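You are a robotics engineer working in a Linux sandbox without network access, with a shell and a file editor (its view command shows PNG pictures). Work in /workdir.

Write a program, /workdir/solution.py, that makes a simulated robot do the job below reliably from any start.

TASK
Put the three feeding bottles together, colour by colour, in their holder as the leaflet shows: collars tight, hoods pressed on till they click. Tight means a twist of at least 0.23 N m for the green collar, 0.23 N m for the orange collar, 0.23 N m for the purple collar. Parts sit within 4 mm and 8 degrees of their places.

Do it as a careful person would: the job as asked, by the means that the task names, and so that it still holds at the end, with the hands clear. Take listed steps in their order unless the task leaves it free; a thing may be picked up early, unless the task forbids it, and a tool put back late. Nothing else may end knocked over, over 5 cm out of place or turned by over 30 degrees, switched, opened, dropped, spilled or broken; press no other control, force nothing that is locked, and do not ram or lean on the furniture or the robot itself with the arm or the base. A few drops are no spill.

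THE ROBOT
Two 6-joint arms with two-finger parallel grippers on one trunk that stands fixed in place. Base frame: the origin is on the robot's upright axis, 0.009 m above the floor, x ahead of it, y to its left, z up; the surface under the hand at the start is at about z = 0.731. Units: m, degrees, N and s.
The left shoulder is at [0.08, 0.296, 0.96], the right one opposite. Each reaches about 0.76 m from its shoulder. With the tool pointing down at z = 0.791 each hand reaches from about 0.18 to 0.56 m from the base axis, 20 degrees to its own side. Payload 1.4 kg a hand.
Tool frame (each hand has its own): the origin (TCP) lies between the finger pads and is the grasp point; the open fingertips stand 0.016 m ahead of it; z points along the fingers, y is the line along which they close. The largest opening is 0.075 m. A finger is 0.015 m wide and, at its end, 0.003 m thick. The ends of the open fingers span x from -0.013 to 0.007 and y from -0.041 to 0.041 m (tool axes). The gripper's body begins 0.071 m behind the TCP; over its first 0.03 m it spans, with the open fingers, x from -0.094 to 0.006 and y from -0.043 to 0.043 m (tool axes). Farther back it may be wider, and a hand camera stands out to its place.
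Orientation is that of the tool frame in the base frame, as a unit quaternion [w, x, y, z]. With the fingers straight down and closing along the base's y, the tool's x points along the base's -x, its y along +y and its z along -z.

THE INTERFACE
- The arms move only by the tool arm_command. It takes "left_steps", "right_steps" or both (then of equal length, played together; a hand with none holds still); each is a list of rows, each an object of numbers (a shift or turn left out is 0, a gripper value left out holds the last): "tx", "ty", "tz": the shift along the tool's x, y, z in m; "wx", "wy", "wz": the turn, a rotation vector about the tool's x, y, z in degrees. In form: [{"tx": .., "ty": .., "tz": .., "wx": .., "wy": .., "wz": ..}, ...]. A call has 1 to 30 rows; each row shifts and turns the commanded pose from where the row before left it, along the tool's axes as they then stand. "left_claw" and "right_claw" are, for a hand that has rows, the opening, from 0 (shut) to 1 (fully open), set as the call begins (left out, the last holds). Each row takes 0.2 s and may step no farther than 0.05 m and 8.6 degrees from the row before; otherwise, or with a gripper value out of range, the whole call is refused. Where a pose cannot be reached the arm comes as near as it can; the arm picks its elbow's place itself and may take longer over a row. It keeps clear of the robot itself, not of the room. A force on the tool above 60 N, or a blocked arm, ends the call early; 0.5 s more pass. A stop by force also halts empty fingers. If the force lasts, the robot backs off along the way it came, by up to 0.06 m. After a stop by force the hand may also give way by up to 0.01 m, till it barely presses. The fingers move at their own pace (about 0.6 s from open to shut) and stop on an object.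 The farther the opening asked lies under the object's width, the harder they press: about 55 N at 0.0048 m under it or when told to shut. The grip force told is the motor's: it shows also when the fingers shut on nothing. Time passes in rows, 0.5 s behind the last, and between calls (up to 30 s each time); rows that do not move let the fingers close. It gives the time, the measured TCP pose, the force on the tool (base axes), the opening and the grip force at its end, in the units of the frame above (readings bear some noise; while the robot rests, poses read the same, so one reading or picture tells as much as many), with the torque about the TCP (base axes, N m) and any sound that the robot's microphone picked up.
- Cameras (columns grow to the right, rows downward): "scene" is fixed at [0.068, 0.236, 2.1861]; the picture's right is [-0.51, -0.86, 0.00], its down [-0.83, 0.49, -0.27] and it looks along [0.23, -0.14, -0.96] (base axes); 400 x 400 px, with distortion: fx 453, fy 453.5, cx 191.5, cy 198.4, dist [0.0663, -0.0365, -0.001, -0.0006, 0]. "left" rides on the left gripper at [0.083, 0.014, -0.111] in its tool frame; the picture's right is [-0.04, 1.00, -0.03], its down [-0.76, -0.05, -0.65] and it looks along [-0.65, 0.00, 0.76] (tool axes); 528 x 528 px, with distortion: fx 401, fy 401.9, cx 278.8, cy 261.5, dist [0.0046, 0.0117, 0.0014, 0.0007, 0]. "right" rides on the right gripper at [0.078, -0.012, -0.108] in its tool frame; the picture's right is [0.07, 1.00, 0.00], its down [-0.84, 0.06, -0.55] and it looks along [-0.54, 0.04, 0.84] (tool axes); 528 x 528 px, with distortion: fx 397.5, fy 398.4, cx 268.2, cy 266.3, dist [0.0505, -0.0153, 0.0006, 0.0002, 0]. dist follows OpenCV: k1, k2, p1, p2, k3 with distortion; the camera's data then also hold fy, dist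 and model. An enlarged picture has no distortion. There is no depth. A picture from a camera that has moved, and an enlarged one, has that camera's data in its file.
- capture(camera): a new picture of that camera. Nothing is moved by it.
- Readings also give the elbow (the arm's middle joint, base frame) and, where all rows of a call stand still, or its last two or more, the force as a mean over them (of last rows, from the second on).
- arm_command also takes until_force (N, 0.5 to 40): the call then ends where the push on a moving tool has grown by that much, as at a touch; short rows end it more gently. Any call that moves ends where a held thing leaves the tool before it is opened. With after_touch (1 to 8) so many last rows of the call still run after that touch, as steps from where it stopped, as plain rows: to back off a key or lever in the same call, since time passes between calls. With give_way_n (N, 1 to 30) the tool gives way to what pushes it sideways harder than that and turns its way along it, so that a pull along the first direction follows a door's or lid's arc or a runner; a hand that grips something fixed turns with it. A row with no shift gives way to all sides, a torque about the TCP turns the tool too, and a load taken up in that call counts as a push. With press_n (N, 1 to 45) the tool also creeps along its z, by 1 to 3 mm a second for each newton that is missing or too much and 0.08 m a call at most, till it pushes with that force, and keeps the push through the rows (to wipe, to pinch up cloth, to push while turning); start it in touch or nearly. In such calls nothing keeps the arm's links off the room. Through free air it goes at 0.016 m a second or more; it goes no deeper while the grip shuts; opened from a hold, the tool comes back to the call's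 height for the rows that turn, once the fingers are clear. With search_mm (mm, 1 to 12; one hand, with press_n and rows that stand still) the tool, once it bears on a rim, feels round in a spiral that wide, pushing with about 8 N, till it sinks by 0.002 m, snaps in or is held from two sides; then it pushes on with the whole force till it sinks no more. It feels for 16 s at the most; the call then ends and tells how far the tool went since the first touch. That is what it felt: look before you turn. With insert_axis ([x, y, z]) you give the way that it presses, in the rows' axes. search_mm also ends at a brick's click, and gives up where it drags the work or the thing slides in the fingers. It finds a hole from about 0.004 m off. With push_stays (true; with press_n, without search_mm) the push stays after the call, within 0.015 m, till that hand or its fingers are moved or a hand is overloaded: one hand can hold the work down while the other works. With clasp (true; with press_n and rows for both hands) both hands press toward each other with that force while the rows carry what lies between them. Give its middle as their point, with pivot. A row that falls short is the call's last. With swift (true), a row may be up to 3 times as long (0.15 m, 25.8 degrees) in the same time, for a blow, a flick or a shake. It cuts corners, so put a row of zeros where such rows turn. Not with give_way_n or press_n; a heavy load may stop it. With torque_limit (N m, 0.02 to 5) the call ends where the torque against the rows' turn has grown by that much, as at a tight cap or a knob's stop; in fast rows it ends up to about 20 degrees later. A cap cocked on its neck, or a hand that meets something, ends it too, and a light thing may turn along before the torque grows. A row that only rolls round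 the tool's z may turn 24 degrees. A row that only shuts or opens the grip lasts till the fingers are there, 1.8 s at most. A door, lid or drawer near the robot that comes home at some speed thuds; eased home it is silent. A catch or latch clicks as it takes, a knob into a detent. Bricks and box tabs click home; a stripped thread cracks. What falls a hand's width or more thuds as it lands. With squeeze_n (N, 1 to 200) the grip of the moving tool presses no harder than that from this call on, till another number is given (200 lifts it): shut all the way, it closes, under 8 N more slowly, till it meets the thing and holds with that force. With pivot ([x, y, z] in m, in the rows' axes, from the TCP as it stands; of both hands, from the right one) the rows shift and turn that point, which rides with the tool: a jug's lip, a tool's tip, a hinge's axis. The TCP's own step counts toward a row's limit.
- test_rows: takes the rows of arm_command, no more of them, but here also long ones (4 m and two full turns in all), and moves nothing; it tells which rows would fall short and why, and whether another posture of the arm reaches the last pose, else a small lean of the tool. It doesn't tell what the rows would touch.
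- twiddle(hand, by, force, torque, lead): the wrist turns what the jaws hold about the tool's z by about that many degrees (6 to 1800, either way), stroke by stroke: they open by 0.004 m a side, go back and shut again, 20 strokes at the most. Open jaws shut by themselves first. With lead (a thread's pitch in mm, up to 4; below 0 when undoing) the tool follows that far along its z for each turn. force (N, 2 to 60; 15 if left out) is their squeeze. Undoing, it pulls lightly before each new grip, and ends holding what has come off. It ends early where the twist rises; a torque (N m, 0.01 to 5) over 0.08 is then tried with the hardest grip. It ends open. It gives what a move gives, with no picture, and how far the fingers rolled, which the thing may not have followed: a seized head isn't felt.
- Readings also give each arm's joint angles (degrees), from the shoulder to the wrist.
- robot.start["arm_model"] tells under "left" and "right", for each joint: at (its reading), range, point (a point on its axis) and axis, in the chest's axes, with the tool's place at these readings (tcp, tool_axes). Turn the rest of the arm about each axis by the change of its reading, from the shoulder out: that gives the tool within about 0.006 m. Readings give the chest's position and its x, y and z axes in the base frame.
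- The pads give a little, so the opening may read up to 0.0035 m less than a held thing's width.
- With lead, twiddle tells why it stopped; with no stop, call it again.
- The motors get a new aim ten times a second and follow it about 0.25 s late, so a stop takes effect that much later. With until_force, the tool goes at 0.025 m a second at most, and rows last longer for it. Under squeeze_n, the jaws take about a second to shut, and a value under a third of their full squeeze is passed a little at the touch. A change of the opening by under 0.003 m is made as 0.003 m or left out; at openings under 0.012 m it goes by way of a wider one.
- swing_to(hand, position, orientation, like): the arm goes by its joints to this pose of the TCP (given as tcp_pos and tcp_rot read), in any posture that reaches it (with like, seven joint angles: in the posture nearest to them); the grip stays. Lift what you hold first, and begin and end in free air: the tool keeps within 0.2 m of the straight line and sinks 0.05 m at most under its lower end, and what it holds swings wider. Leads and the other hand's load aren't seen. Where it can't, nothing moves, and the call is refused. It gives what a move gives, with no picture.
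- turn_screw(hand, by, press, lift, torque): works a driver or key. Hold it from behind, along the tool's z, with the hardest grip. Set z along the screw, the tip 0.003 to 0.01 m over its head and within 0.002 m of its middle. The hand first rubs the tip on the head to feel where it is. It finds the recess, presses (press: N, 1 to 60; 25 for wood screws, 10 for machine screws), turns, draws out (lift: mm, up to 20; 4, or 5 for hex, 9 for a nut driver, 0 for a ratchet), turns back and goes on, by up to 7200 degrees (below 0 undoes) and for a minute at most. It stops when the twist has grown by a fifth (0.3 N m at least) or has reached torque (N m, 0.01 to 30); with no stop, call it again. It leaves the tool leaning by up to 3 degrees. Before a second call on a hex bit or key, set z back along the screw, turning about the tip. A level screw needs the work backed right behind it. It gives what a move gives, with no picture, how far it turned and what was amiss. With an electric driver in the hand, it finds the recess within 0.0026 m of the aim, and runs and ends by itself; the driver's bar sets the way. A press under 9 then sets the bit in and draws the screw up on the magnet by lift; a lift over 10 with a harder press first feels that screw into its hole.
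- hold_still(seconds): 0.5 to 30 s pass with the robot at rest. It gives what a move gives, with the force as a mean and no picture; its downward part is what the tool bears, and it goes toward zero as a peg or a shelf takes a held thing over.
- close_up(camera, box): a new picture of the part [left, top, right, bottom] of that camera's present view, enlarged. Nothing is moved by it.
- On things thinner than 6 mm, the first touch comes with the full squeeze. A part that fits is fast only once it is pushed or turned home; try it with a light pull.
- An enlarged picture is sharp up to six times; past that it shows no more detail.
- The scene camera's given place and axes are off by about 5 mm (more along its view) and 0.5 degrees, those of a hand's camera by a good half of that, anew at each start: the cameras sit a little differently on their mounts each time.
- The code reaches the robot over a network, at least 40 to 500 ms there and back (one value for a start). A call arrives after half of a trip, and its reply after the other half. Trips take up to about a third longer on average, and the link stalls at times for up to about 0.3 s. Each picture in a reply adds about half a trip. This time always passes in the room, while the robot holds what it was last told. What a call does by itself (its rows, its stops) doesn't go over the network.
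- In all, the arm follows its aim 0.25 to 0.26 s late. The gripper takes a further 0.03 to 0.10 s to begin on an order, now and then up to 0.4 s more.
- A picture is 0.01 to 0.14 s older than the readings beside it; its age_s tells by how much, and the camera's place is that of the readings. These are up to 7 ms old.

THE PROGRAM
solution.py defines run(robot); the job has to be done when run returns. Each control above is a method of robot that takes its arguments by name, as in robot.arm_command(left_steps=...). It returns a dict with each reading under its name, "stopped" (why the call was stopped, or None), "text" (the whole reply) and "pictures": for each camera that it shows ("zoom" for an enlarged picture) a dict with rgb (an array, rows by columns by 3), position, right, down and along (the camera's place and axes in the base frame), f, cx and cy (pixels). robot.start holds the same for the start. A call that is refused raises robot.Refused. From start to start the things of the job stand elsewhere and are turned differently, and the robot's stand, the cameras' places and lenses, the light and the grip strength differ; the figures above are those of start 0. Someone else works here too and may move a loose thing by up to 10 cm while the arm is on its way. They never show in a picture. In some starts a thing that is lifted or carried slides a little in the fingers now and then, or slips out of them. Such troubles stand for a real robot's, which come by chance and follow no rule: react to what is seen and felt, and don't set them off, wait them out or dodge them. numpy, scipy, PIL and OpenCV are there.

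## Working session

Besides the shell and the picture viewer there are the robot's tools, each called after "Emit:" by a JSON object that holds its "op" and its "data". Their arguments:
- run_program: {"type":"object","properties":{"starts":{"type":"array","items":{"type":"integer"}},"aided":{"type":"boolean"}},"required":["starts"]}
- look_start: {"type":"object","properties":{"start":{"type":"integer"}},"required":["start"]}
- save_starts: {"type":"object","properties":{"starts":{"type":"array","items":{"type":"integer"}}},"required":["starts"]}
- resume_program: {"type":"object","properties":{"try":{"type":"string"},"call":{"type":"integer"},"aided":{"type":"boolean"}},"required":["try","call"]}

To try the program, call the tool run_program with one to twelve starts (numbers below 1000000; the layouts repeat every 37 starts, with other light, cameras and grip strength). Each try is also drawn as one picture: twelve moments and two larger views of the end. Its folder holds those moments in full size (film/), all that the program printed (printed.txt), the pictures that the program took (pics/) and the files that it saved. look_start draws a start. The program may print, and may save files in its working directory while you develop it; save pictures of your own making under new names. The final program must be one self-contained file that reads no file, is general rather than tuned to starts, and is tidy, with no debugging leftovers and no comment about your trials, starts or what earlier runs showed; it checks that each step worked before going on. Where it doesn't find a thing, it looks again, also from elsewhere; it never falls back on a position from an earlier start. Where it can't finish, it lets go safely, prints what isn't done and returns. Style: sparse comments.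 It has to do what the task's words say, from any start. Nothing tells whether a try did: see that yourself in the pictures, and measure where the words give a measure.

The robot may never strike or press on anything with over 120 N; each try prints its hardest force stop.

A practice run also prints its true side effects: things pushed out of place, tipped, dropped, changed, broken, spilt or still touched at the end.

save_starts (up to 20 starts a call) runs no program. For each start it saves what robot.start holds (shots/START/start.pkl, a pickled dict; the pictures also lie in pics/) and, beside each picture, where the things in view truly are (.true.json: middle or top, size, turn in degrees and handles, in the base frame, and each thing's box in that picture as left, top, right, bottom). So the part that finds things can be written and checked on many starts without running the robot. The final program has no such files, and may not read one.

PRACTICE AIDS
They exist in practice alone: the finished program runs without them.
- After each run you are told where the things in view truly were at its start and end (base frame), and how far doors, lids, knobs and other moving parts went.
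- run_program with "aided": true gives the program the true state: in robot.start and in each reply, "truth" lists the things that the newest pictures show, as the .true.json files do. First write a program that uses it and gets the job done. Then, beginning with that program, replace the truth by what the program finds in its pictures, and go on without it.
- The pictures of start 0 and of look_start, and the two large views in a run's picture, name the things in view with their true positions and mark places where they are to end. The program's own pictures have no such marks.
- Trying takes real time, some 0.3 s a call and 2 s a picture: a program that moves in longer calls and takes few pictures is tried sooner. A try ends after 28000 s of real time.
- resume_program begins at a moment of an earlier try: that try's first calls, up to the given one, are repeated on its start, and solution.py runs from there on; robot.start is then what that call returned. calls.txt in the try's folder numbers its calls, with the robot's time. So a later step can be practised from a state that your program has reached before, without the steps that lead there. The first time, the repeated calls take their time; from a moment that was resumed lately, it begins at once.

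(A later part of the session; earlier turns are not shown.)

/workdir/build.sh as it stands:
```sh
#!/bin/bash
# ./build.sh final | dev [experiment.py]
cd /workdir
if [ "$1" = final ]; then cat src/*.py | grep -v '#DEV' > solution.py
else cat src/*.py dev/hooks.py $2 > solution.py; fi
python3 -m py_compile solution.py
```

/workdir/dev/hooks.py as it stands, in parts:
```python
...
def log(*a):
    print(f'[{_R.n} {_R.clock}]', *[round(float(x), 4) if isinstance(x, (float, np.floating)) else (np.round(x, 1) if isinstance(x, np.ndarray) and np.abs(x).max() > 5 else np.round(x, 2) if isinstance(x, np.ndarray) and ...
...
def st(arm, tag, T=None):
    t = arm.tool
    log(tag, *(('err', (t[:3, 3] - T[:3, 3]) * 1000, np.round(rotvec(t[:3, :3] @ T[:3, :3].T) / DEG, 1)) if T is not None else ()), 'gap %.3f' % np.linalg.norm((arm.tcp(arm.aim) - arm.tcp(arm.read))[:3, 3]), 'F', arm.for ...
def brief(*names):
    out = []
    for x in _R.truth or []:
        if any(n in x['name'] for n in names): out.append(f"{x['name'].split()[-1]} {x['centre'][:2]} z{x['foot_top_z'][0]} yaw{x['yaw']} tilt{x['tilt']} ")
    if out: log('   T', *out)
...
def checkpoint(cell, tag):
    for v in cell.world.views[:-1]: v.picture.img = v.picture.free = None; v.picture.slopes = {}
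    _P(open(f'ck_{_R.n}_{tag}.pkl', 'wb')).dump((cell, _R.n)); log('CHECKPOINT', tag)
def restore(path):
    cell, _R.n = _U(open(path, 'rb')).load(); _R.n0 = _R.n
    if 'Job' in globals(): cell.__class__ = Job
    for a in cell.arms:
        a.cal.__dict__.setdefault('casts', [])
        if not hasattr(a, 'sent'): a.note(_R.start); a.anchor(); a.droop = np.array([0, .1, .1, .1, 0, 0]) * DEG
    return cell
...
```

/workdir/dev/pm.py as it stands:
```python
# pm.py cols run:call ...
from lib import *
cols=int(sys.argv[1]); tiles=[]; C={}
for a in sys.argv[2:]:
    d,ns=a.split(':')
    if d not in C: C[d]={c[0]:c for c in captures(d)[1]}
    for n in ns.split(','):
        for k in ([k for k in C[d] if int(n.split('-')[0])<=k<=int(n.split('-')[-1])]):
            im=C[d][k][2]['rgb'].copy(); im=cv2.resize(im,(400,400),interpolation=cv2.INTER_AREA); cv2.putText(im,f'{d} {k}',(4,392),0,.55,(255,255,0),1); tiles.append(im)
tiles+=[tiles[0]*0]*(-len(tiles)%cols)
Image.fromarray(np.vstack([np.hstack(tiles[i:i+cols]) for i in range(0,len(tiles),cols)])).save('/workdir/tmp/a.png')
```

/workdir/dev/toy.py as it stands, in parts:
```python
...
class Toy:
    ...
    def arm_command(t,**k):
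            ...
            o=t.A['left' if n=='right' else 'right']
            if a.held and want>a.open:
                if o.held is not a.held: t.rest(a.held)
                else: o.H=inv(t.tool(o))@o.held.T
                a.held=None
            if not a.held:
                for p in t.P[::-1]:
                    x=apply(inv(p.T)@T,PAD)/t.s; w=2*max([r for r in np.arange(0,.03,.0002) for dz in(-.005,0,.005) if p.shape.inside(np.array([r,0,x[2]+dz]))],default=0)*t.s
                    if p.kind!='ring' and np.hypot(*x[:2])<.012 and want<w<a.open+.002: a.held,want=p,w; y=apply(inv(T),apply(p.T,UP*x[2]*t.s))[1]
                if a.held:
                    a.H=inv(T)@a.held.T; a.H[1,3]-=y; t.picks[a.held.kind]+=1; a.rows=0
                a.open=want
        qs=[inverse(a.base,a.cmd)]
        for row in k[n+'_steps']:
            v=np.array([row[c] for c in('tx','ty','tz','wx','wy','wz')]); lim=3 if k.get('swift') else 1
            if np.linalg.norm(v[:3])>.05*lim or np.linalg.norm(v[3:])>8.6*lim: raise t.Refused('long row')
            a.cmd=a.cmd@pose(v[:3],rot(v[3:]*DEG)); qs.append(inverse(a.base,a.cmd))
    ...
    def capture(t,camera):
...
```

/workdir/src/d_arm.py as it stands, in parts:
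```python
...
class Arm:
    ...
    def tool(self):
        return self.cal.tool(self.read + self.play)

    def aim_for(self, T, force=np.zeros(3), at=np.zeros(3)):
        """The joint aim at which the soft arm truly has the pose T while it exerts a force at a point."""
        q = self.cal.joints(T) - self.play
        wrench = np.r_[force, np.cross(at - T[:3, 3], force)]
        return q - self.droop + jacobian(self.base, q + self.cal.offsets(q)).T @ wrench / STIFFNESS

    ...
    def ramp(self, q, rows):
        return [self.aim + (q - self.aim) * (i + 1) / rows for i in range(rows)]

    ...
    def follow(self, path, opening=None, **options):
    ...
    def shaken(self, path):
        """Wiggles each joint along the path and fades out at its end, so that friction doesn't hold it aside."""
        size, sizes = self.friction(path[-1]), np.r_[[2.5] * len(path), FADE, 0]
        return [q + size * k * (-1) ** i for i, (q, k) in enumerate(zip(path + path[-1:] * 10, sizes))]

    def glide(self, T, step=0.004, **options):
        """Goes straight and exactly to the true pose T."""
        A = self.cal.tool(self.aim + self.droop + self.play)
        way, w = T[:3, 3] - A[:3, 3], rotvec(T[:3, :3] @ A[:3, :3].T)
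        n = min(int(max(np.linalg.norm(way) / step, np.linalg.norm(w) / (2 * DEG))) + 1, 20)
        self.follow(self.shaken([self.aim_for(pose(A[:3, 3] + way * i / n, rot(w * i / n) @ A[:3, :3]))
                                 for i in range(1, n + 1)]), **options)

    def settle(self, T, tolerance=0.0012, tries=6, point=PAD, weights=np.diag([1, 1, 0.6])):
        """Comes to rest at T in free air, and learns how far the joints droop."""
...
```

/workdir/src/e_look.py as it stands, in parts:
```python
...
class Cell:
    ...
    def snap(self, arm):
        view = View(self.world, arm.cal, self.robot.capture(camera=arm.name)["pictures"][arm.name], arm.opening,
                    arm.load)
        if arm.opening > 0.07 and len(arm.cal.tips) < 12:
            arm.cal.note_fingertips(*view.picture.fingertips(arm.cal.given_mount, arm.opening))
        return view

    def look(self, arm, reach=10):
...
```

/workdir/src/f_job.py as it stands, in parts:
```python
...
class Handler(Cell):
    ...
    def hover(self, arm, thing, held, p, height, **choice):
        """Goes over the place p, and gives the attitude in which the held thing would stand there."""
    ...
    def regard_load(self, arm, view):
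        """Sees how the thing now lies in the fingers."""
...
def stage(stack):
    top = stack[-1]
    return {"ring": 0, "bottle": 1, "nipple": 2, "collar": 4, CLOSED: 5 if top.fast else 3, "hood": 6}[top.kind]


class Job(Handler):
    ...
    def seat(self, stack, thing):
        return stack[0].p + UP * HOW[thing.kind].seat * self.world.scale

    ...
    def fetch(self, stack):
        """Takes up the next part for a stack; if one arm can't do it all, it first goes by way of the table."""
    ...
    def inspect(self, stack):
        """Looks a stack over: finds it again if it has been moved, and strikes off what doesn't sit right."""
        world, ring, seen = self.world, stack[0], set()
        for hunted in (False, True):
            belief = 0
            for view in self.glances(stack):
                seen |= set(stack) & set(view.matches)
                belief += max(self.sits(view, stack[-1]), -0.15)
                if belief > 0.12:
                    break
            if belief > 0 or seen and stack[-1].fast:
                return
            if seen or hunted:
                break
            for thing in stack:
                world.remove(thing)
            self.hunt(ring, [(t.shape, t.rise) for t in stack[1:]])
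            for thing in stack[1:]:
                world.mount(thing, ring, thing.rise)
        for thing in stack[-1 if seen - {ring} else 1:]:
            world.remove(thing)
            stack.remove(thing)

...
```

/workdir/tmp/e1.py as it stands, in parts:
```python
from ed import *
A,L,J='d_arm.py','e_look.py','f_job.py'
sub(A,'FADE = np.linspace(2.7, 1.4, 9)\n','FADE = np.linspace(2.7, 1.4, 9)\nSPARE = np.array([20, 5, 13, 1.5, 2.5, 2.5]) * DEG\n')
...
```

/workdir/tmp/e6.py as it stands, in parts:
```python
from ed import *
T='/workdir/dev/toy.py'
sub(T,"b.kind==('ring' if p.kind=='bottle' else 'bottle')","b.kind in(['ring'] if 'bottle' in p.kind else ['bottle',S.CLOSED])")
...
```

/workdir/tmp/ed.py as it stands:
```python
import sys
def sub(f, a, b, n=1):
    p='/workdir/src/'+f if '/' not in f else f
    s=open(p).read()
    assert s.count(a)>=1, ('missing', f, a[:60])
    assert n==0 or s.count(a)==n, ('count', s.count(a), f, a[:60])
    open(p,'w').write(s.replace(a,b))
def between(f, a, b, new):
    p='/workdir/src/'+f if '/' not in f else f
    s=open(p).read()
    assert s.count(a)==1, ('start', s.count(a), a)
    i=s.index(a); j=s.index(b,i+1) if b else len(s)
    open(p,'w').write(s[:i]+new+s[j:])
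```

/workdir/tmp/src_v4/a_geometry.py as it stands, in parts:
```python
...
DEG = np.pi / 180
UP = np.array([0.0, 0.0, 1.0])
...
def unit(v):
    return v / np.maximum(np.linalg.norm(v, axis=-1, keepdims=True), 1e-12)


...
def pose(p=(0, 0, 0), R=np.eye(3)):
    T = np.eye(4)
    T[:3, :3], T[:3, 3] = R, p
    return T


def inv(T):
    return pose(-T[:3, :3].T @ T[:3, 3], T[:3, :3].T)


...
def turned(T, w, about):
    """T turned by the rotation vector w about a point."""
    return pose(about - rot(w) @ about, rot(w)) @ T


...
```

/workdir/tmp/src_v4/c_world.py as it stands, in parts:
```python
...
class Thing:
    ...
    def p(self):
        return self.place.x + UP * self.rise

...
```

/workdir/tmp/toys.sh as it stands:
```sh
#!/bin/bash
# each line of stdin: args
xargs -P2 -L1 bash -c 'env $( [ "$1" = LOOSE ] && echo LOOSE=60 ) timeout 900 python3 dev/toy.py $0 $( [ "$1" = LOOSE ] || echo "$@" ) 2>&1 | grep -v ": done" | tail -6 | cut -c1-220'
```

```bash
cd /workdir; grep -h "shut 0.02" runs/03[01]*/log.txt | awk '{printf "%s:%s ", $4, $(NF-1)}'; echo; cd tmp; cat > e2.py <<'E'
from ed import *
sub('f_job.py','if belief > 0 or seen and stack[-1].fast:','if belief > 0 or stack[-1] in seen and stack[-1].fast:')
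sub('/workdir/dev/toy.py','a.held,want=p,w;',"a.held,want=p,w*(.8 if p.kind=='nipple' else 1);")
E
python3 e2.py; cd ..; ./build.sh dev; printf '%s\n' "28" "19" | tmp/toys.sh; ./L toy28 | grep -E "plan|take" | cut -c1-120 | head -14
```

```text
0.0246:20.0 0.0246:20.2 0.0246:17.9 0.0246:18.3 0.0246:27.7 0.0268:19.0 0.0268:30.6 0.0268:31.0 0.0268:27.7 0.0268:21.1 0.0267:20.5 0.0267:21.1 0.0276:21.9 0.0277:21.9 0.0277:20.6 0.0277:21.5 0.0277:23.6 0.0277:21.0 0.0276:21.9 0.0276:22.9 0.0276:31.0 0.0276:21.5 0.0276:20.6 0.0253:21.1 0.0253:20.5 0.0253:20.8 0.0246:19.3 0.0246:20.5 0.0246:20.9 
toy ['28'] OK hits 0 clock 1274 real 78 unused []
toy ['19'] OK hits 0 clock 1520 real 96 unused []
[70 74.6] plan green bottle 0.0594
[78 88.4] take [0.098 0.255 -0.183] [1. 1. 9.]
[95 126.5] plan orange bottle 0.0
[101 135.0] take [0.013 -0.001 -0.005] [0.4 0.2 8.2]
[117 170.0] plan purple bottle 0.0625
[123 180.5] take [-0.003 0.005 0.001] [0.2 0.2 8.1]
[139 216.1] plan nipple 1.0244
[145 227.8] take [0.002 0.011 0.002] [0.2 0.2 8.]
[160 253.3] plan nipple 0.2514
[166 264.8] take [0.002 -0.015 0.011] [0. 0.2 7.9]
[181 291.9] plan nipple 0.41
[187 304.0] take [-0.001 -0.002 0.004] [0.1 0.1 8.]
[202 331.5] plan green collar 1.3237
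[208 341.8] take [0.005 -0.005 -0.002] [0.2 -0. 8.]
```

```bash
cd /workdir; cat > tmp/x_hood.py <<'E'
def trial(job, arm, T0, d, rings=False):
    T = pose(np.r_[d, 0] / 1000) @ T0; p = (T @ arm.load.T)[:3, 3]
    arm.glide(pose(UP * 0.012) @ T); arm.settle(pose(UP * 0.012) @ T, 0.0008, 4)
    st(arm, f'above {d}', T0)
    arm.glide(T, 0.002); st(arm, f'glide {d}', T0)
    for size in (0, 0.002, 0.004, 0.008)[:4 if rings else 1]:
        ring = [size * np.array([np.cos(a), np.sin(a), 0]) for a in np.arange(12 if size else 0) * 0.9]
        path = [arm.aim_for(pose(x) @ T, -4 * UP, p) for x in ring + [np.zeros(3)]]
        arm.follow(arm.shaken(arm.ramp(path[0], 3) + path[1:]))
        st(arm, f'push {size}', T0)
        if (arm.tool @ arm.load.T)[2, 3] < p[2] + 0.0023: break
    arm.follow(arm.ramp(arm.aim_for(pose(UP * 0.015) @ arm.tool), 4))
def experiment(robot):
    job = restore('/workdir/runs/031_start7/ck_63_survey.pkl')
    job.left.partner, job.right.partner, job.troubles, job.dice = job.right, job.left, 0, np.random.default_rng(0)
    stack = job.stacks[2]
    while stage(stack) != 5:
        {3: job.tighten, 4: job.screw_down}.get(stage(stack), job.install)(stack)
    arm = job.fetch(stack); thing = arm.load.thing
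    checkpoint(job, 'hood')
    R = job.hover(arm, thing, arm.load.T, job.seat(stack, thing), 0.053)
    job.regard_load(arm, job.look(arm))
    T0 = pose(job.seat(stack, thing), R) @ inv(arm.load.T)
    log('seat', job.seat(stack, thing) * 1000, arm.load.T[:3, 3] * 1000); brief('purple')
    arm.glide(pose(UP * 0.043) @ T0); arm.settle(pose(UP * 0.022) @ T0, tries=2)
    job.look(arm); log('seat', job.seat(stack, thing) * 1000); brief('purple')
    for d in ((0, 0), (1, 0), (-1, 0), (0, 1), (0, -1), (2, 0), (-2, 0), (0, 2), (0, -2)):
        trial(job, arm, T0, d, True)
E
./build.sh dev tmp/x_hood.py
```

```text
(no output)
```

Emit:
{"op": "resume_program", "data": {"try": "031_start7", "call": 63, "aided": true}}

```text
start 7: the program ran to its end; ended at 840 s after 255 calls; force stops 0; side effects: feed hood purple is still touched; picture: runs/033_start7/film.png
truly, at the start (base frame, m): bottle holder middle [0.452, -0.059, 0.763], turned -98.0 degrees; green feeding bottle middle [0.539, 0.27, 0.801], turned 75.0 degrees; silicone nipple middle [0.385, 0.312, 0.773], turned 25.0 degrees; orange feeding bottle middle [0.518, 0.15, 0.801], turned -167.0 degrees; silicone nipple middle [0.383, 0.253, 0.773], turned -53.0 degrees; purple feeding bottle middle [0.499, 0.224, 0.801], turned -34.0 degrees; silicone nipple middle [0.365, 0.194, 0.773], turned 93.0 degrees; green collar middle [0.305, -0.397, 0.763], turned 100.0 degrees; green hood middle [0.413, -0.443, 0.775], turned 98.0 degrees; orange collar middle [0.343, -0.333, 0.763], turned -178.0 degrees; orange hood middle [0.43, -0.297, 0.775], turned -37.0 degrees; purple collar middle [0.323, -0.28, 0.763], turned -113.0 degrees; purple hood middle [0.421, -0.36, 0.775], turned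 -74.0 degrees; collar tray middle [0.378, -0.358, 0.756], turned -99.0 degrees; bottle tray middle [0.457, 0.238, 0.756], turned -98.0 degrees
truly, at the end (base frame, m): bottle holder middle [0.451, -0.059, 0.763], turned -98.0 degrees; green feeding bottle middle [0.539, 0.27, 0.801], turned 75.0 degrees; silicone nipple middle [0.385, 0.312, 0.773], turned 25.0 degrees; orange feeding bottle middle [0.518, 0.15, 0.801], turned -167.0 degrees; silicone nipple middle [0.383, 0.253, 0.773], turned -53.0 degrees; purple feeding bottle middle [0.441, -0.132, 0.805], turned -162.0 degrees; silicone nipple middle [0.441, -0.133, 0.869], turned -15.0 degrees; green collar middle [0.305, -0.397, 0.763], turned 100.0 degrees; green hood middle [0.413, -0.443, 0.775], turned 98.0 degrees; orange collar middle [0.343, -0.333, 0.763], turned -178.0 degrees; orange hood middle [0.43, -0.297, 0.775], turned -37.0 degrees; purple collar middle [0.441, -0.132, 0.851], turned 70.0 degrees; purple hood middle [0.439, -0.135, 0.889], turned 9.0 degrees; collar tray middle [0.378, -0.358, 0.756], turned -99.0 degrees; bottle set leaflet middle [0.715, -0.094, 0.882], turned -100.0 degrees; bottle tray middle [0.457, 0.238, 0.756], turned -98.0 degrees
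```

```bash
cd /workdir; ./L 033_start7 | awk '/CHECKPOINT hood/{exit} 1' | grep -E "take|stoop|held|misfit|shut 0.02|stroke" | cut -c1-130; ./L 033_start7 | awk '/CHECKPOINT hood/{f=1} f' | grep -v "settle\|above" | sed 's/ open.*//; s/gap [0-9.]* //' | cut -c1-130
```

```text
[71 121.4] take [-0.144 -0.041 -0.019] [-1.1 0.4 7.9]
[79 140.0] held purple bottle 0.9719 [-0.13 0.138 -0.42] [-0.105 0.208 0.073]
[94 175.8] misfit purple bottle 0.901 0.6643 [-0.019 -0.023 0.109] [0.015 0.059 -0.]
[102 197.8] take [-0.004 0.029 -0.018] [2.6 1.5 9.9]
[104 205.1] shut 0.0246 gap 0.002 F [-1.8 -2.8 -0.5] M [0.04 -0.02 0.] open 19.0 17.3
[110 216.1] held nipple 0.5961 [1.33 -0.28 -1.08] [0.023 0.034 -0.013]
[110 216.1] held search 0.5961 [1.34 -0.28 -1.09] [0.027 0.032 -0.016]
[110 216.1] held soft 0.4199 -0.4574
[112 222.4] stoop [3.3 1.4 13.] [-0.05 1.17 0.07 -0.28 0.15 0.04] [-1.8 -0.4 0.5]
[113 224.6] stoop [1.06 1.26 3.19] [-0.11 1.17 0.04 -0.18 0.08 0.06] [-0.8 -0.5 1.]
[114 226.2] stoop [0.107 0.6 -0.611] [-0.15 1.2 0.11 -0.29 0.23 0.08] [-1.8 -0.3 1.9]
[118 232.7] misfit nipple 0.9535 1.0 [0.165 0.033 0.751] [0.596 -0.578 0.]
[124 246.9] take [0.008 0.037 0.018] [-0.3 -0.1 8.3]
[132 265.5] held purple collar 0.6513 [0.17 -0.228 -0.036] [0.239 0.054 -0.042]
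[141 294.3] misfit purple collar 0.8464 0.7488 [-0.083 -0.002 -0.412] [0.004 0.36 -0.]
[149 319.0] stroke err [-2.33 -0.82 -2.21] [-0.7 0.6 1.7] gap 0.049 F [-1.6 -1.3 18.] M [-0.17 0.03 0.06] open 45.8 60.3
[156 340.3] stroke err [-0.6 0.1 -5.] [-0.3 0.2 1.5] gap 0.047 F [-1.2 -1.5 17.1] M [0.01 -0.08 0.07] open 45.6 60.0
[162 359.1] stroke err [-0.72 -1.22 -3.73] [-0.7 0.2 1.6] gap 0.048 F [-0.4 -1.8 18.9] M [-0.1 0.07 0.07] open 45.6 60.0
[169 380.9] stroke err [-1. -0.1 -5.1] [-0.5 0.3 1.5] gap 0.046 F [0.7 -0.5 18.7] M [-0.09 -0.02 0.06] open 45.7 59.9
[176 402.7] stroke err [-1.25 0.1 -4.37] [-0.4 0.4 2.2] gap 0.046 F [-0.1 -0.5 16.7] M [0.03 -0.09 0.17] open 45.6 59.8
[183 416.8] misfit purple collar 0.9673 0.7044 [0.113 -0.159 -0.978] [-0.034 0.276 0.]
[189 428.9] take [0.214 0.072 -0.006] [-1.3 2.1 10.5]
[196 441.9] held purple closed bottle 0.8555 [-0.97 -0.226 0.408] [-0.04 -0.686 0.007]
[217 486.7] held purple closed bottle 0.841 [0.318 0.023 -0.061] [-0.21 0.202 0.034]
[226 513.8] misfit purple closed bottle 0.8625 0.8986 [0.005 -0.033 -0.049] [-0.039 0.029 0.]
[232 529.0] take [0.015 -0.057 -0.015] [1.4 -0.5 11.7]
[237 542.2] CHECKPOINT hood
[237 542.2] hover right purple hood [0.444 -0.132 0.856] 0.0 [22.7 36. 77.8 58.3 2. 3.5]
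[241 551.3] view ob:0.91/0.7 gr:0.78/0.2 or:0.89/0.2 pr:0.81!0.6 pc:0.83/0.3 [-0.05 0.01 0.03 0.06 -0.01 0.03]
[241 551.3] T hood [0.44, -0.134] z0.907 yaw8.0 tilt0 
[241 551.3] held purple hood 0.9708 [1.22 -0.33 -0.92] [0.361 0.908 -0.063]
[241 551.3] seat [443.7 -131.8 855.9] [5.2 -0. 30.7]
[241 551.3] T bottle [0.441, -0.133] z0.757 yaw-157.0 tilt0 collar [0.441, -0.133] z0.841 yaw75.0 tilt0 hood [0.44, -0.134] z0.907
[245 562.5] view gr:0.74/0.2 or:0.88/0.2 pr:0.85!0.6 pc:0.79/0.3 [0.01 0.03 0.01 0.01 0.01 0.03]
[245 562.5] seat [443.6 -131.8 856.]
[245 562.5] T bottle [0.441, -0.133] z0.757 yaw-157.0 tilt0 collar [0.441, -0.133] z0.841 yaw75.0 tilt0 hood [0.442, -0.133] z0.87
[249 576.7] glide (0, 0) err [1. -0.5 5.7] [0.2 -0.9 -0.] F [0.1 0. 0.4] M [-0.02 0.03 0.]
[250 580.1] push 0 err [-0.8 -0.1 5.2] [0.3 -0.4 0.1] F [-0.1 0.4 5.2] M [-0.02 0.06 0.]
[251 585.9] push 0.002 err [-0.2 -0.2 5.1] [0.3 -0.4 -0.] F [-0.5 -0.6 6.1] M [-0.02 0.13 0.04]
[252 591.6] push 0.004 err [-0.7 0.3 5.] [0.2 -0.3 -0.] F [-0.7 0.1 5.5] M [0.01 0.06 0.]
[253 597.4] push 0.008 err [-1.15 -0.98 0.48] [-0.1 0. -0.1] F [0.4 0.2 3.1] M [-0.05 0.04 0.]
[260 618.1] glide (1, 0) err [0.5 -1. 5.4] [-0. -0.3 0.1] F [-1.8 -0.6 1.1] M [-0.01 0.02 0.04]
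[261 621.5] push 0 err [-0.88 0.12 4.84] [0.3 0.2 -0.] F [0.8 -0.4 4.4] M [0.06 0.09 0.03]
[262 627.3] push 0.002 err [-1.18 0.21 4.74] [0.5 0.3 0.] F [0.6 -0.9 4.9] M [0.05 0.13 -0.02]
[263 633.1] push 0.004 err [-3.07 0.61 4.72] [0.4 0.4 -0.1] F [0. 0.3 5.1] M [0. 0.11 -0.04]
[264 638.8] push 0.008 err [-0.15 -0.476 0.271] [0. 0. -0.] F [-1.4 0. 2.1] M [0.03 0.04 -0.02]
[269 653.5] glide (-1, 0) err [-1.48 0.33 2.2] [0. -0.2 0.1] F [0.2 -1. -0.9] M [0. 0. 0.02]
[270 656.9] push 0 err [-1.35 -0.38 0.29] [0. -0.1 -0.] F [1.6 1.4 3.9] M [-0.02 0.08 0.01]
[273 665.6] glide (0, 1) err [1.1 1.6 5.5] [0.2 -0.6 0.1] F [1. -0.2 0.4] M [-0.01 0.06 -0.02]
[274 669.0] push 0 err [0.4 1.5 5.] [0.1 -0.3 -0.] F [0.1 0. 4.2] M [-0.04 0.11 0.01]
[275 674.8] push 0.002 err [-1.3 1.1 5.2] [0.2 -0.6 -0.] F [-1.3 -0.5 4.1] M [-0.03 0.1 -0.02]
[276 680.6] push 0.004 err [-0.4 1.86 4.79] [0.2 -0.2 -0.] F [0.1 0.9 4.7] M [-0.02 0.12 -0.01]
[277 686.5] push 0.008 err [-0.3 1.1 5.2] [0.1 -0.7 -0.1] F [0.7 -0.7 4.6] M [-0.01 0.05 0.02]
[284 707.3] glide (0, -1) err [0.8 -0.8 5.1] [0.2 -0.4 -0.2] F [-0.9 -0.3 1.8] M [0.01 0.01 0.]
[285 710.7] push 0 err [-0.77 -0.28 4.66] [0.3 0.1 -0.1] F [-0.4 0.5 4.2] M [0.05 0.1 0.02]
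[286 716.5] push 0.002 err [-1.47 -0.51 4.54] [0.6 0.3 -0.1] F [0.1 0.5 5.3] M [0.03 0.08 -0.02]
[287 722.2] push 0.004 err [-1.05 -0.49 0.25] [0.1 0.2 0.1] F [0. 0.2 3.] M [0. 0. 0.01]
[291 734.1] glide (2, 0) err [3.2 0.1 5.3] [0.2 -0.5 0.1] F [0.9 1. 0.4] M [-0.02 0.04 -0.03]
[292 737.5] push 0 err [2.71 -0.26 5.] [0.2 -0.2 -0.] F [-0.4 0.9 2.6] M [0.02 0.07 0.03]
[293 743.3] push 0.002 err [1.4 0.96 4.83] [0.1 -0.4 -0.] F [0.4 -0.4 4.7] M [-0.01 0.09 0.]
[294 749.1] push 0.004 err [1.6 -0.37 4.85] [0.2 -0.5 -0.] F [0.4 -0.3 3.7] M [0. 0.07 0.01]
[295 754.9] push 0.008 err [2.81 0.35 4.59] [0.2 -0.2 -0.] F [-0.6 -1. 3.8] M [0. 0.07 -0.02]
[299 767.0] glide (-2, 0) err [-1.2 -0.39 4.65] [0.4 -0.5 -0.] F [-0.4 0.3 0.6] M [-0.02 0.01 -0.01]
[300 770.3] push 0 err [-1.55 -0.49 0.29] [0.1 -0.1 -0.] F [0.5 0.7 4.7] M [0.01 0.01 -0.01]
[305 785.2] glide (0, 2) err [0.7 2. 5.3] [0.3 -0.8 -0.] F [-1. -0.4 0.7] M [-0.03 -0.02 0.]
[306 788.6] push 0 err [-0.1 2.16 4.69] [0.2 -0.2 0.1] F [-1.3 0.3 3.7] M [-0.02 0.04 0.01]
[307 794.4] push 0.002 err [-0.51 1.96 4.72] [0.2 -0.4 -0.] F [-0.3 0.2 5.3] M [0. 0.07 -0.01]
[308 800.2] push 0.004 err [0.09 2.56 4.58] [0.3 -0.2 0.1] F [0.7 -0.3 5.5] M [-0.08 0.06 -0.02]
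[309 806.0] push 0.008 err [0.29 1.64 4.74] [0.5 -0.5 -0.] F [0.8 0.4 5.8] M [-0.07 0.11 0.]
[313 817.9] glide (0, -2) err [-0.69 -1.39 4.82] [0.2 -0.3 0.1] F [-1.3 -1.6 1.9] M [0.03 0.03 0.01]
[314 821.3] push 0 err [-0.58 -1.91 4.41] [0.4 -0.1 0.1] F [-0.7 -0.7 4.5] M [0.07 0.09 -0.03]
[315 827.0] push 0.002 err [0.21 -1.71 4.39] [0.4 0. 0.2] F [-0.6 -0.4 3.6] M [0.07 0.01 0.01]
[316 832.8] push 0.004 err [-0.4 -1.82 4.66] [0.5 -0.4 0.2] F [-0.1 0. 3.6] M [0.01 0.11 -0.02]
[317 838.6] push 0.008 err [-0.59 -1.21 4.32] [0.5 -0.2 0.2] F [-0.7 0. 6.3] M [0.04 0.13 0.06]
[318 840.3] cpu 13.1947
```

```bash
cd /workdir; grep -nE "^(SHAKE|FADE|GRIP_HEIGHT|HOVER|SEAT|PLAY)|sizes = |size = SHAKE|\"hood\": Shape" runs/026_start12/solution.py | cut -c1-170; awk '/def shaken/,/def settle/' runs/026_start12/solution.py | head -20 | cut -c1-150; for r in 026_start12 026_start20 026_start36 031_start20 031_start0; do ./L $r | grep "held .* hood" | cut -c1-100; done
```

```text
207:    "hood": Shape([(0, 0), (24.05, 0), (24.05, 37.7), (23.7, 39.8), (22.8, 41.6), (20.5, 43.1), (10, 44.7), (0, 45.3)]),
425:PLAY = np.array([0.2, 0.1, 0.08, 0.12, 0.15, 0.12]) * DEG
704:SHAKE = np.array([0.7, 0.75, -1.2, 1.1, -1.1, -1.1]) * DEG
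705:FADE = np.linspace(2.7, 1.4, 9)
805:        size = SHAKE + np.eye(6)[1] * abs(gravity_torque(self.base, path[-1])[1]) * 0.09 * DEG
806:        sizes = np.r_[[2.5] * len(path), FADE, 0]
1145:GRIP_HEIGHT = {"bottle": 0.092, "nipple": 0.018, "collar": 0.0105, "hood": 0.025}
1148:SEAT = {"bottle": 0.0, "nipple": 0.096, "collar": 0.0935, "hood": 0.1024}
1149:HOVER = {"bottle": 0.032, "nipple": 0.016, "collar": 0.054, "hood": 0.045}
    def shaken(self, path):
        """Wiggles each joint along the path and fades out at its end, so that friction doesn't hold it aside."""
        size = SHAKE + np.eye(6)[1] * abs(gravity_torque(self.base, path[-1])[1]) * 0.09 * DEG
        sizes = np.r_[[2.5] * len(path), FADE, 0]
        return [q + size * k * (-1) ** i for i, (q, k) in enumerate(zip(path + path[-1:] * 10, sizes))]

    def glide(self, T, step=0.004, **options):
        """Goes straight and exactly to the true pose T."""
        A = self.cal.tool(self.aim + self.droop + self.play)
        way, w = T[:3, 3] - A[:3, 3], rotvec(T[:3, :3] @ A[:3, :3].T)
        n = min(int(max(np.linalg.norm(way) / step, np.linalg.norm(w) / (2 * DEG))) + 1, 20)
        self.follow(self.shaken([self.aim_for(pose(A[:3, 3] + way * i / n, rot(w * i / n) @ A[:3, :3]))
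                                 for i in range(1, n + 1)]), **options)

    def settle(self, T, tolerance=0.0012, tries=6):
[531 1330.8] held green hood 0.9161 [-0.598 0.624 0.436] [-1.2 2.32 0.69]
[547 1378.7] held green hood 0.8359 [0.458 0.438 -0.469] [-0.654 0.636 0.411]
[575 1452.5] held orange hood 0.8842 [0.793 -0.258 -0.287] [0.77 1.41 -0.28]
[591 1500.0] held orange hood 0.7275 [0.599 -0.035 -0.538] [0.13 1.31 -0.05]
[623 1585.6] held purple hood 0.8313 [0.069 -0.319 -0.259] [1.02 0.32 -0.27]
[558 1365.2] held green hood 0.8424 [-0.473 -0.325 -0.269] [0.423 -0.121 -0.353]
[812 1856.2] held green hood 0.7026 [-0.94 -0.46 1.59] [1.32 3.74 -0.23]
[842 1932.1] held orange hood 0.6631 [0.95 0.58 -1.05] [-0.503 0.664 0.502]
[872 2007.3] held purple hood 0.8583 [0.84 0.19 -1.49] [-0.039 0.088 0.023]
[887 2051.1] held purple hood 0.6782 [-0.95 0.33 1.01] [0.445 -0.365 -0.258]
[579 1403.3] held green hood 0.4881 [0.416 -0.426 -0.816] [0.619 0.129 -0.358]
[608 1481.2] held orange hood 0.8641 [1.38 -0.4 -1.53] [1.37 1.92 -0.5]
[624 1527.5] held orange hood 0.972 [0.239 -0.442 -0.2] [1.45 0.66 -0.59]
[639 1570.9] held orange hood 0.8641 [0.182 -0.531 -0.135] [1.83 0.32 -0.76]
[667 1640.3] held purple hood 0.7625 [0.503 -0.44 -0.801] [0.741 0.046 -0.133]
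[776 1904.6] held green hood 0.8563 [1.02 -0.18 -0.28] [0.356 -0.033 -0.064]
[805 1977.8] held orange hood 0.7311 [2.31 0.3 -3.07] [-0.051 -0.251 0.051]
[941 2290.0] held orange hood 0.9149 [0.27 -0.26 -1.68] [0.149 -0.776 0.144]
[953 2303.7] held orange hood 0.9518 [-0.534 -0.292 -0.675] [0.16 -1.42 0.16]
[965 2317.3] held orange hood 0.976 [-0.08 -0.002 -0.137] [-0.153 -0.204 -0.159]
[977 2330.8] held orange hood 0.929 [0.031 -0.225 0.17] [0.11 0.152 0.116]
[989 2344.6] held orange hood 0.9282 [-0.045 -0.135 -0.001] [0.024 -0.036 0.025]
[1001 2358.2] held orange hood 0.9518 [-0.13 0.241 -0.379] [-0.487 -0.512 -0.509]
[1013 2371.7] held orange hood 0.929 [0.133 -0.181 0.41] [0. 0.489 0.]
[1025 2385.3] held orange hood 0.9282 [-0.056 -0.026 0.187] [0.013 0.017 0.014]
[1037 2398.9] held orange hood 0.9059 [0.026 -0.135 -0.09] [-0.13 -0.142 -0.136]
[1049 2412.6] held orange hood 0.9282 [0.038 -0.156 0.084] [-0.098 0.129 -0.103]
[1054 2421.3] held orange hood 0.9048 [0.004 -0.162 0.022] [-0.088 0.026 -0.092]
[628 1484.2] held green hood 0.6905 [-0.203 -0.25 -0.618] [0.58 2.23 -0.48]
[661 1566.0] held orange hood 0.9184 [-0.09 0.03 -1.11] [-0.054 0.169 0.045]
[692 1638.7] held purple hood 0.8842 [-0.845 -0.073 -0.183] [0.321 0.903 -0.185]
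```

```bash
cd /workdir/dev; python3 pm.py 2 033_start7:241,245; python3 -c "
import cv2; a=cv2.imread('/workdir/tmp/a.png'); print(a.shape)"; cat lib.py | head -50 | cut -c1-200
```

```text
(400, 800, 3)
import sys,glob,pickle,numpy as np
src=''.join(open(f).read() for f in sorted(glob.glob('/workdir/src/*.py')))
exec(src,globals())
np.set_printoptions(precision=3, suppress=True, linewidth=220)
def log(*a): print(*a)
def show(v): pass
class U(pickle.Unpickler):
    def persistent_load(s,i): return None if i=='robot' else globals()[i[6:]] if i[0]=='c' else SHAPES[i[6:]]
def load_ck(p): return U(open(p,'rb')).load()[0]
def tcp_of(r,h):
    w,x,y,z=r[h+'_tcp_rot']; return pose(r[h+'_tcp_pos'],Rotation.from_quat([x,y,z,w]).as_matrix())
from PIL import Image
def captures(d):
    """(call number, hand, pic, opening, truth)"""
    start,n0,calls=pickle.load(open(f'/workdir/runs/{d}/calls.pkl','rb'))
    fs=sorted(f for f in glob.glob(f'/workdir/runs/{d}/pics/*.png') if not f.split('/')[-1].startswith('000'))
    fs=sorted(fs,key=lambda f:int(f.split('/')[-1].split('_')[0]))
    caps=[]; op={h:start.get(h+'_gripper_width',0.075) for h in('left','right')}
    for i,(name,k,r) in enumerate(calls):
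        if isinstance(r,dict):
            for h in op: op[h]=r.get(h+'_gripper_width',op[h])
            if name in('capture','close_up'): caps.append((n0+i+1,k['camera'],list(r['pictures'].values())[0],op.get(k['camera']),r.get('truth')))
    for c,f in zip(caps,fs[len(fs)-len(caps):]): c[2]['rgb']=np.array(Image.open(f).convert('RGB')); c[2]['file']=f
    return start,caps
class Fake:
    def __init__(s,start): s.start=start
def draw(img,picture,m,col=None):
    if len(m.X)==0: return
    px=picture.project(apply(m.T,m.X))*2+0.5
    for p,g in zip(px,m.good): cv2.circle(img,tuple(np.int32(p*8)),8,col or ((0,255,0) if g else (255,0,0)),-1,cv2.LINE_AA,3)
def big(pic): return cv2.resize(np.uint8(pic['rgb'] if isinstance(pic,dict) else pic),None,fx=2,fy=2,interpolation=cv2.INTER_CUBIC)
```

View /workdir/tmp/a.png

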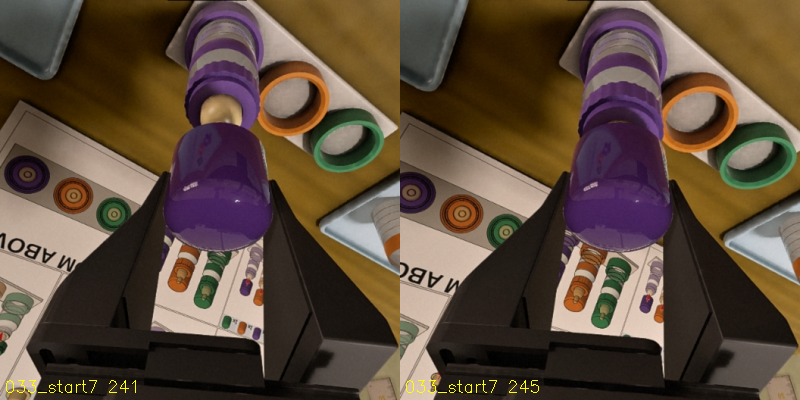

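```bash
cd /workdir; cat > tmp/x_hood2.py <<'E'
def spiral(arm, T, T0, force, step=0.0004):
    p = (T @ arm.load.T)[:3, 3]
    a = np.sqrt(4 * np.pi * step / 0.0008 * np.arange(int(0.048 / step)))
    offs = (0.0008 / 2 / np.pi * a * [np.cos(a), np.sin(a), 0 * a]).T
    for i in range(0, len(offs), 20):
        arm.follow(arm.shaken([arm.aim_for(pose(x) @ T, -force * UP, p) for x in offs[i:i + 20]])[:20] + [arm.aim_for(pose(offs[i + 19]) @ T, -force * UP, p)])
        z = (arm.tool @ arm.load.T)[2, 3] - p[2]
        if z < 0.0033: break
    return i // 20, z
def tilted(arm, T, T0):
    p = (T @ arm.load.T)[:3, 3]; side = unit(arm.tool[:3, 1] * [1, 1, 0]); out = np.cross(side, UP)
    def at(d, lean, z): return pose(out * d / 1000 + UP * z / 1000) @ turned(T, np.cross(UP, out) * lean * DEG, p)
    arm.glide(at(3, 7, 10)); arm.glide(at(3, 7, 0), 0.002)
    arm.follow(arm.shaken([arm.aim_for(at(d, 7, 0), -1 * UP, p) for d in np.linspace(3, -8, 12)])); st(arm, 'hooked', T0)
    arm.follow(arm.shaken([arm.aim_for(at(-8 + max(0, -l) * 2, max(l, 0), 0), -2 * UP, p) for l in np.linspace(7, -4, 12)]))
    return 0, (arm.tool @ arm.load.T)[2, 3] - p[2]
def experiment(robot):
    job = restore('/workdir/runs/033_start7/ck_237_hood.pkl')
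    stack = job.stacks[2]; arm = job.right; thing = arm.load.thing
    R = job.hover(arm, thing, arm.load.T, job.seat(stack, thing), 0.053)
    job.look(arm)
    T0 = pose(job.seat(stack, thing), R) @ inv(arm.load.T)
    arm.glide(pose(UP * 0.043) @ T0); arm.settle(pose(UP * 0.022) @ T0, tries=2)
    for how in (0, 1.5, 'tilt'):
        for d in ((2, 0), (-2, 0), (0, 2), (0, -2), (1.5, 1.5)):
            T = pose(np.r_[d, 0] / 1000) @ T0
            arm.glide(pose(UP * 0.012) @ T); arm.settle(pose(UP * 0.012) @ T, tries=1)
            if how != 'tilt': arm.glide(T, 0.002)
            n, z = tilted(arm, T, T0) if how == 'tilt' else spiral(arm, T, T0, how)
            st(arm, f'RES {how} {d} n={n} z={z * 1000:.1f}', T0)
            arm.follow(arm.ramp(arm.aim_for(pose(UP * 0.015) @ arm.tool), 4))
E
./build.sh dev tmp/x_hood2.py; sed -n '172,178p' runs/033_start7/calls.txt | cut -c1-100; sed -n '236,239p' runs/033_start7/calls.txt | cut -c1-100
```

```text
172 387.1 s arm_command
173 393.0 s arm_command
174 396.0 s arm_command
175 397.9 s arm_command
176 402.7 s arm_command
177 404.5 s arm_command
178 407.7 s arm_command
236 538.5 s capture
237 542.2 s arm_command
238 542.5 s test_rows
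239 547.9 s arm_command
```

Emit:
{"op": "resume_program", "data": {"try": "033_start7", "call": 237, "aided": true}}

```text
start 7: the program ran to its end; ended at 1102 s after 139 calls; force stops 0; side effects: feed hood purple is still touched; picture: runs/034_start7/film.png
truly, at the start (base frame, m): bottle holder middle [0.452, -0.059, 0.763], turned -98.0 degrees; green feeding bottle middle [0.539, 0.27, 0.801], turned 75.0 degrees; silicone nipple middle [0.385, 0.312, 0.773], turned 25.0 degrees; orange feeding bottle middle [0.518, 0.15, 0.801], turned -167.0 degrees; silicone nipple middle [0.383, 0.253, 0.773], turned -53.0 degrees; purple feeding bottle middle [0.499, 0.224, 0.801], turned -34.0 degrees; silicone nipple middle [0.365, 0.194, 0.773], turned 93.0 degrees; green collar middle [0.305, -0.397, 0.763], turned 100.0 degrees; green hood middle [0.413, -0.443, 0.775], turned 98.0 degrees; orange collar middle [0.343, -0.333, 0.763], turned -178.0 degrees; orange hood middle [0.43, -0.297, 0.775], turned -37.0 degrees; purple collar middle [0.323, -0.28, 0.763], turned -113.0 degrees; purple hood middle [0.421, -0.36, 0.775], turned -74.0 degrees; collar tray middle [0.378, -0.358, 0.756], turned -99.0 degrees; bottle tray middle [0.457, 0.238, 0.756], turned -98.0 degrees
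truly, at the end (base frame, m): bottle holder middle [0.452, -0.059, 0.763], turned -98.0 degrees; green feeding bottle middle [0.539, 0.27, 0.801], turned 75.0 degrees; silicone nipple middle [0.385, 0.312, 0.773], turned 25.0 degrees; orange feeding bottle middle [0.518, 0.15, 0.801], turned -167.0 degrees; silicone nipple middle [0.383, 0.253, 0.773], turned -53.0 degrees; purple feeding bottle middle [0.44, -0.133, 0.805], turned -156.0 degrees; green collar middle [0.305, -0.397, 0.763], turned 100.0 degrees; green hood middle [0.413, -0.443, 0.775], turned 98.0 degrees; orange collar middle [0.343, -0.333, 0.763], turned -178.0 degrees; orange hood middle [0.43, -0.297, 0.775], turned -37.0 degrees; purple collar middle [0.44, -0.133, 0.851], turned 76.0 degrees; purple hood middle [0.439, -0.133, 0.884], turned 12.0 degrees; collar tray middle [0.378, -0.358, 0.756], turned -99.0 degrees; bottle set leaflet middle [0.715, -0.094, 0.882], turned -100.0 degrees; bottle tray middle [0.457, 0.238, 0.756], turned -98.0 degrees
```

```bash
cd /workdir; ./L 034_start7 | grep -v "settle\|above" | sed 's/ open.*//; s/gap [0-9.]* //' | cut -c1-140
```

```text
[237 0] hover right purple hood [0.444 -0.132 0.856] 0.0 [22.7 36. 77.8 58.3 2. 3.5]
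[241 551.3] view ob:0.91/0.7 gr:0.77/0.2 or:0.89/0.2 pr:0.82!0.6 pc:0.82/0.3 [-0.05 0.01 0.02 0.06 -0.01 0.03]
[253 602.7] RES 0 (2, 0) n=5 z=4.1 err [0.84 1.16 4.06] [0.2 -0.2 0.1] F [-1.7 -0.8 0.5] M [-0.04 0.01 0.04]
[262 641.7] RES 0 (-2, 0) n=5 z=4.5 err [-1.59 1.77 4.47] [0.1 -1. 0.1] F [0.2 -0.8 -1.] M [-0.03 -0.01 0.]
[272 683.4] RES 0 (0, 2) n=5 z=8.9 err [0.1 2.3 8.9] [0.4 -1.1 0.1] F [-1.3 -0.9 2.7] M [-0.07 0.06 0.01]
[282 725.5] RES 0 (0, -2) n=5 z=4.4 err [-0.47 -0.78 4.34] [0.4 -0.7 0.2] F [1. 0.7 1.] M [-0.03 0.01 -0.01]
[292 767.6] RES 0 (1.5, 1.5) n=5 z=8.8 err [1.3 2.9 8.7] [0.5 -0.9 0.2] F [-0.5 -0.4 2.8] M [-0.05 0.03 0.01]
[302 809.6] RES 1.5 (2, 0) n=5 z=8.5 err [0.9 1.5 8.5] [0.4 -1.1 0.1] F [0. -1.3 4.1] M [-0.04 0.06 0.02]
[311 848.7] RES 1.5 (-2, 0) n=5 z=8.3 err [-3.4 1.9 8.3] [0.2 -0.9 0.1] F [-1. -1. 3.1] M [-0.04 -0.03 0.05]
[321 890.5] RES 1.5 (0, 2) n=5 z=4.3 err [0.12 2.49 4.23] [0.1 -0.7 0.1] F [-1.6 -0.7 0.6] M [0.03 -0.04 0.04]
[331 932.8] RES 1.5 (0, -2) n=5 z=4.3 err [-0.28 0.74 4.23] [0.4 -0.7 0.3] F [0. -0.2 0.8] M [-0.01 0.01 0.]
[341 974.8] RES 1.5 (1.5, 1.5) n=5 z=8.3 err [1.1 3. 8.3] [0. -1. 0.1] F [-0.9 -1. 3.1] M [-0.03 0.04 0.04]
[347 995.4] hooked err [1.1 -2.9 7.7] [-3.3 4.8 -0.2] F [-1.7 -1.1 2.3] M [-0.08 -0.02 0.02]
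[348 1000.6] RES tilt (2, 0) n=0 z=3.9 err [0.25 0.66 3.88] [0.1 -0.4 -0.1] F [-1.6 -0.6 1.1] M [0. -0.01 0.01]
[353 1018.1] hooked err [1.3 1.8 5.8] [-2.2 4.1 0.] F [1.2 0.2 4.2] M [0.04 -0.1 0.]
[354 1023.3] RES tilt (-2, 0) n=0 z=4.2 err [-0.36 0.77 4.14] [-0. -0.8 -0.1] F [0.4 0. 3.5] M [0.04 -0.05 0.]
[360 1043.8] hooked err [2. 1.6 6.2] [-2.4 4.8 -0.1] F [0.3 -0.5 1.7] M [0.01 -0.06 -0.03]
[361 1049.0] RES tilt (0, 2) n=0 z=4.0 err [0.55 0.67 3.99] [-0.1 -0.4 -0.1] F [-1.2 0.1 3.] M [0.02 -0.05 0.04]
[367 1069.5] hooked err [-0.2 0.6 8.6] [-1.4 4.8 -0.1] F [0.3 0.7 2.5] M [0.08 -0.02 0.]
[368 1074.6] RES tilt (0, -2) n=0 z=8.0 err [1. -1.2 7.9] [0.5 -0.7 -0.1] F [0.2 0.1 3.5] M [0.05 0.03 0.]
[374 1095.4] hooked err [2.3 1.3 5.8] [-2.3 5.1 -0.2] F [1.4 0. 3.6] M [0.04 -0.12 0.]
[375 1100.6] RES tilt (1.5, 1.5) n=0 z=4.3 err [0.74 1.48 4.28] [0. -0.4 -0.1] F [-1.3 0.8 3.2] M [-0.03 -0.03 -0.02]
[376 1102.2] cpu 2.8146
```

```bash
cd /workdir; python3 - <<'E'
s=open('tmp/x_hood2.py').read()
s=s.replace("for how in (0, 1.5, 'tilt'):","for how in (0,):").replace("((2, 0), (-2, 0), (0, 2), (0, -2), (1.5, 1.5))","((2, 0), (0, 2))")
s=s.replace("        if z < 0.0033: break","        arm.robot.capture(camera='right'); st(arm, 'sp', T0); brief('purple')\n        if z < 0.0023: break")
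s=s.replace("    for how in","    job.snap(arm); st(arm, 'first', T0); brief('purple')\n    for how in")
open('tmp/x_hood3.py','w').write(s)
E
./build.sh dev tmp/x_hood3.py
```

```text
(no output)
```

Emit:
{"op": "resume_program", "data": {"try": "033_start7", "call": 237, "aided": true}}

```text
start 7: the program ran to its end; ended at 630 s after 32 calls; force stops 0; side effects: feed hood purple is still touched; picture: runs/035_start7/film.png
truly, at the start (base frame, m): bottle holder middle [0.452, -0.059, 0.763], turned -98.0 degrees; green feeding bottle middle [0.539, 0.27, 0.801], turned 75.0 degrees; silicone nipple middle [0.385, 0.312, 0.773], turned 25.0 degrees; orange feeding bottle middle [0.518, 0.15, 0.801], turned -167.0 degrees; silicone nipple middle [0.383, 0.253, 0.773], turned -53.0 degrees; purple feeding bottle middle [0.499, 0.224, 0.801], turned -34.0 degrees; silicone nipple middle [0.365, 0.194, 0.773], turned 93.0 degrees; green collar middle [0.305, -0.397, 0.763], turned 100.0 degrees; green hood middle [0.413, -0.443, 0.775], turned 98.0 degrees; orange collar middle [0.343, -0.333, 0.763], turned -178.0 degrees; orange hood middle [0.43, -0.297, 0.775], turned -37.0 degrees; purple collar middle [0.323, -0.28, 0.763], turned -113.0 degrees; purple hood middle [0.421, -0.36, 0.775], turned -74.0 degrees; collar tray middle [0.378, -0.358, 0.756], turned -99.0 degrees; bottle tray middle [0.457, 0.238, 0.756], turned -98.0 degrees
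truly, at the end (base frame, m): bottle holder middle [0.451, -0.059, 0.763], turned -98.0 degrees; green feeding bottle middle [0.539, 0.27, 0.801], turned 75.0 degrees; silicone nipple middle [0.385, 0.312, 0.773], turned 25.0 degrees; orange feeding bottle middle [0.518, 0.15, 0.801], turned -167.0 degrees; silicone nipple middle [0.383, 0.253, 0.773], turned -53.0 degrees; purple feeding bottle middle [0.441, -0.132, 0.805], turned -157.0 degrees; green collar middle [0.305, -0.397, 0.763], turned 100.0 degrees; green hood middle [0.413, -0.443, 0.775], turned 98.0 degrees; orange collar middle [0.343, -0.333, 0.763], turned -178.0 degrees; orange hood middle [0.43, -0.297, 0.775], turned -37.0 degrees; purple collar middle [0.441, -0.132, 0.851], turned 74.0 degrees; purple hood middle [0.436, -0.134, 0.886], turned 9.0 degrees; collar tray middle [0.378, -0.358, 0.756], turned -99.0 degrees; bottle set leaflet middle [0.715, -0.094, 0.882], turned -100.0 degrees; bottle tray middle [0.457, 0.238, 0.756], turned -98.0 degrees
```

```bash
cd /workdir; ./L 035_start7 | grep -v "settle\|above" | sed 's/ M .*//; s/gap [0-9.]* //; s/yaw[-0-9.]* //g' | cut -c1-150
```

```text
[237 0] hover right purple hood [0.444 -0.132 0.856] 0.0 [22.7 36. 77.8 58.3 2. 3.5]
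[241 551.3] view ob:0.91/0.7 gr:0.76/0.2 or:0.90/0.2 pr:0.86!0.5 pc:0.82/0.3 [-0.02 0.01 0.02 0.05 -0. 0.03]
[245 562.4] first err [0.5 -0.6 21.5] [0. -0. 0.1] F [0. -0.2 0.]
[245 562.4] T bottle [0.441, -0.133] z0.757 tilt0 collar [0.441, -0.133] z0.841 tilt0 hood [0.441, -0.134] z0.877 tilt0 
[250 578.1] sp err [1.43 -0.74 4.95] [0.8 -0.5 0.5] F [0.3 0.2 1.9]
[250 578.1] T bottle [0.441, -0.134] z0.756 tilt1 collar [0.441, -0.134] z0.841 tilt1 hood [0.442, -0.134] z0.86 tilt1 
[252 583.5] sp err [1.84 -0. 4.74] [0.4 -0.5 0.3] F [0.9 0.6 1.]
[252 583.5] T bottle [0.441, -0.133] z0.756 tilt0 collar [0.44, -0.133] z0.841 tilt0 hood [0.443, -0.134] z0.86 tilt1 
[254 588.9] sp err [3.25 -1.03 4.87] [0.6 -0. 0.5] F [-0.5 -0.3 -0.3]
[254 588.9] T bottle [0.441, -0.133] z0.757 tilt0 collar [0.441, -0.133] z0.841 tilt0 hood [0.444, -0.134] z0.86 tilt1 
[256 594.4] sp err [1.93 -0.13 4.96] [0.8 -0.7 0.5] F [-1.2 0. 1.2]
[256 594.4] T bottle [0.441, -0.133] z0.756 tilt1 collar [0.441, -0.134] z0.841 tilt1 hood [0.442, -0.134] z0.86 tilt1 
[258 599.8] sp err [4.04 0.1 4.72] [0.4 -0.4 0.4] F [-1.7 -0.9 0.2]
[258 599.8] T bottle [0.441, -0.133] z0.757 tilt0 collar [0.441, -0.133] z0.841 tilt0 hood [0.444, -0.134] z0.86 tilt1 
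[260 605.1] sp err [2.34 1.23 4.83] [0.3 -0.6 0.3] F [-0.5 -0.7 0.6]
[260 605.1] T bottle [0.441, -0.133] z0.756 tilt0 collar [0.441, -0.133] z0.841 tilt0 hood [0.443, -0.133] z0.86 tilt1 
[260 605.1] RES 0 (2, 0) n=5 z=4.9 err [2.34 1.23 4.83] [0.3 -0.6 0.3] F [-0.5 -0.7 0.6]
[266 622.7] sp err [0.42 1.3 4.79] [0.7 -0.9 0.3] F [-2.1 -0.4 1.]
[266 622.7] T bottle [0.441, -0.133] z0.756 tilt1 collar [0.441, -0.134] z0.841 tilt1 hood [0.441, -0.133] z0.86 tilt1 
[268 628.1] sp err [-2.34 1.4 1.43] [0.4 -0.6 0.3] F [-0.8 -1. 0.1]
[268 628.1] T bottle [0.44, -0.132] z0.756 tilt1 collar [0.439, -0.133] z0.841 tilt1 hood [0.438, -0.133] z0.857 tilt1 
[268 628.1] RES 0 (0, 2) n=1 z=1.5 err [-2.34 1.4 1.43] [0.4 -0.6 0.3] F [-0.8 -1. 0.1]
[269 630.1] cpu 0.8199
```

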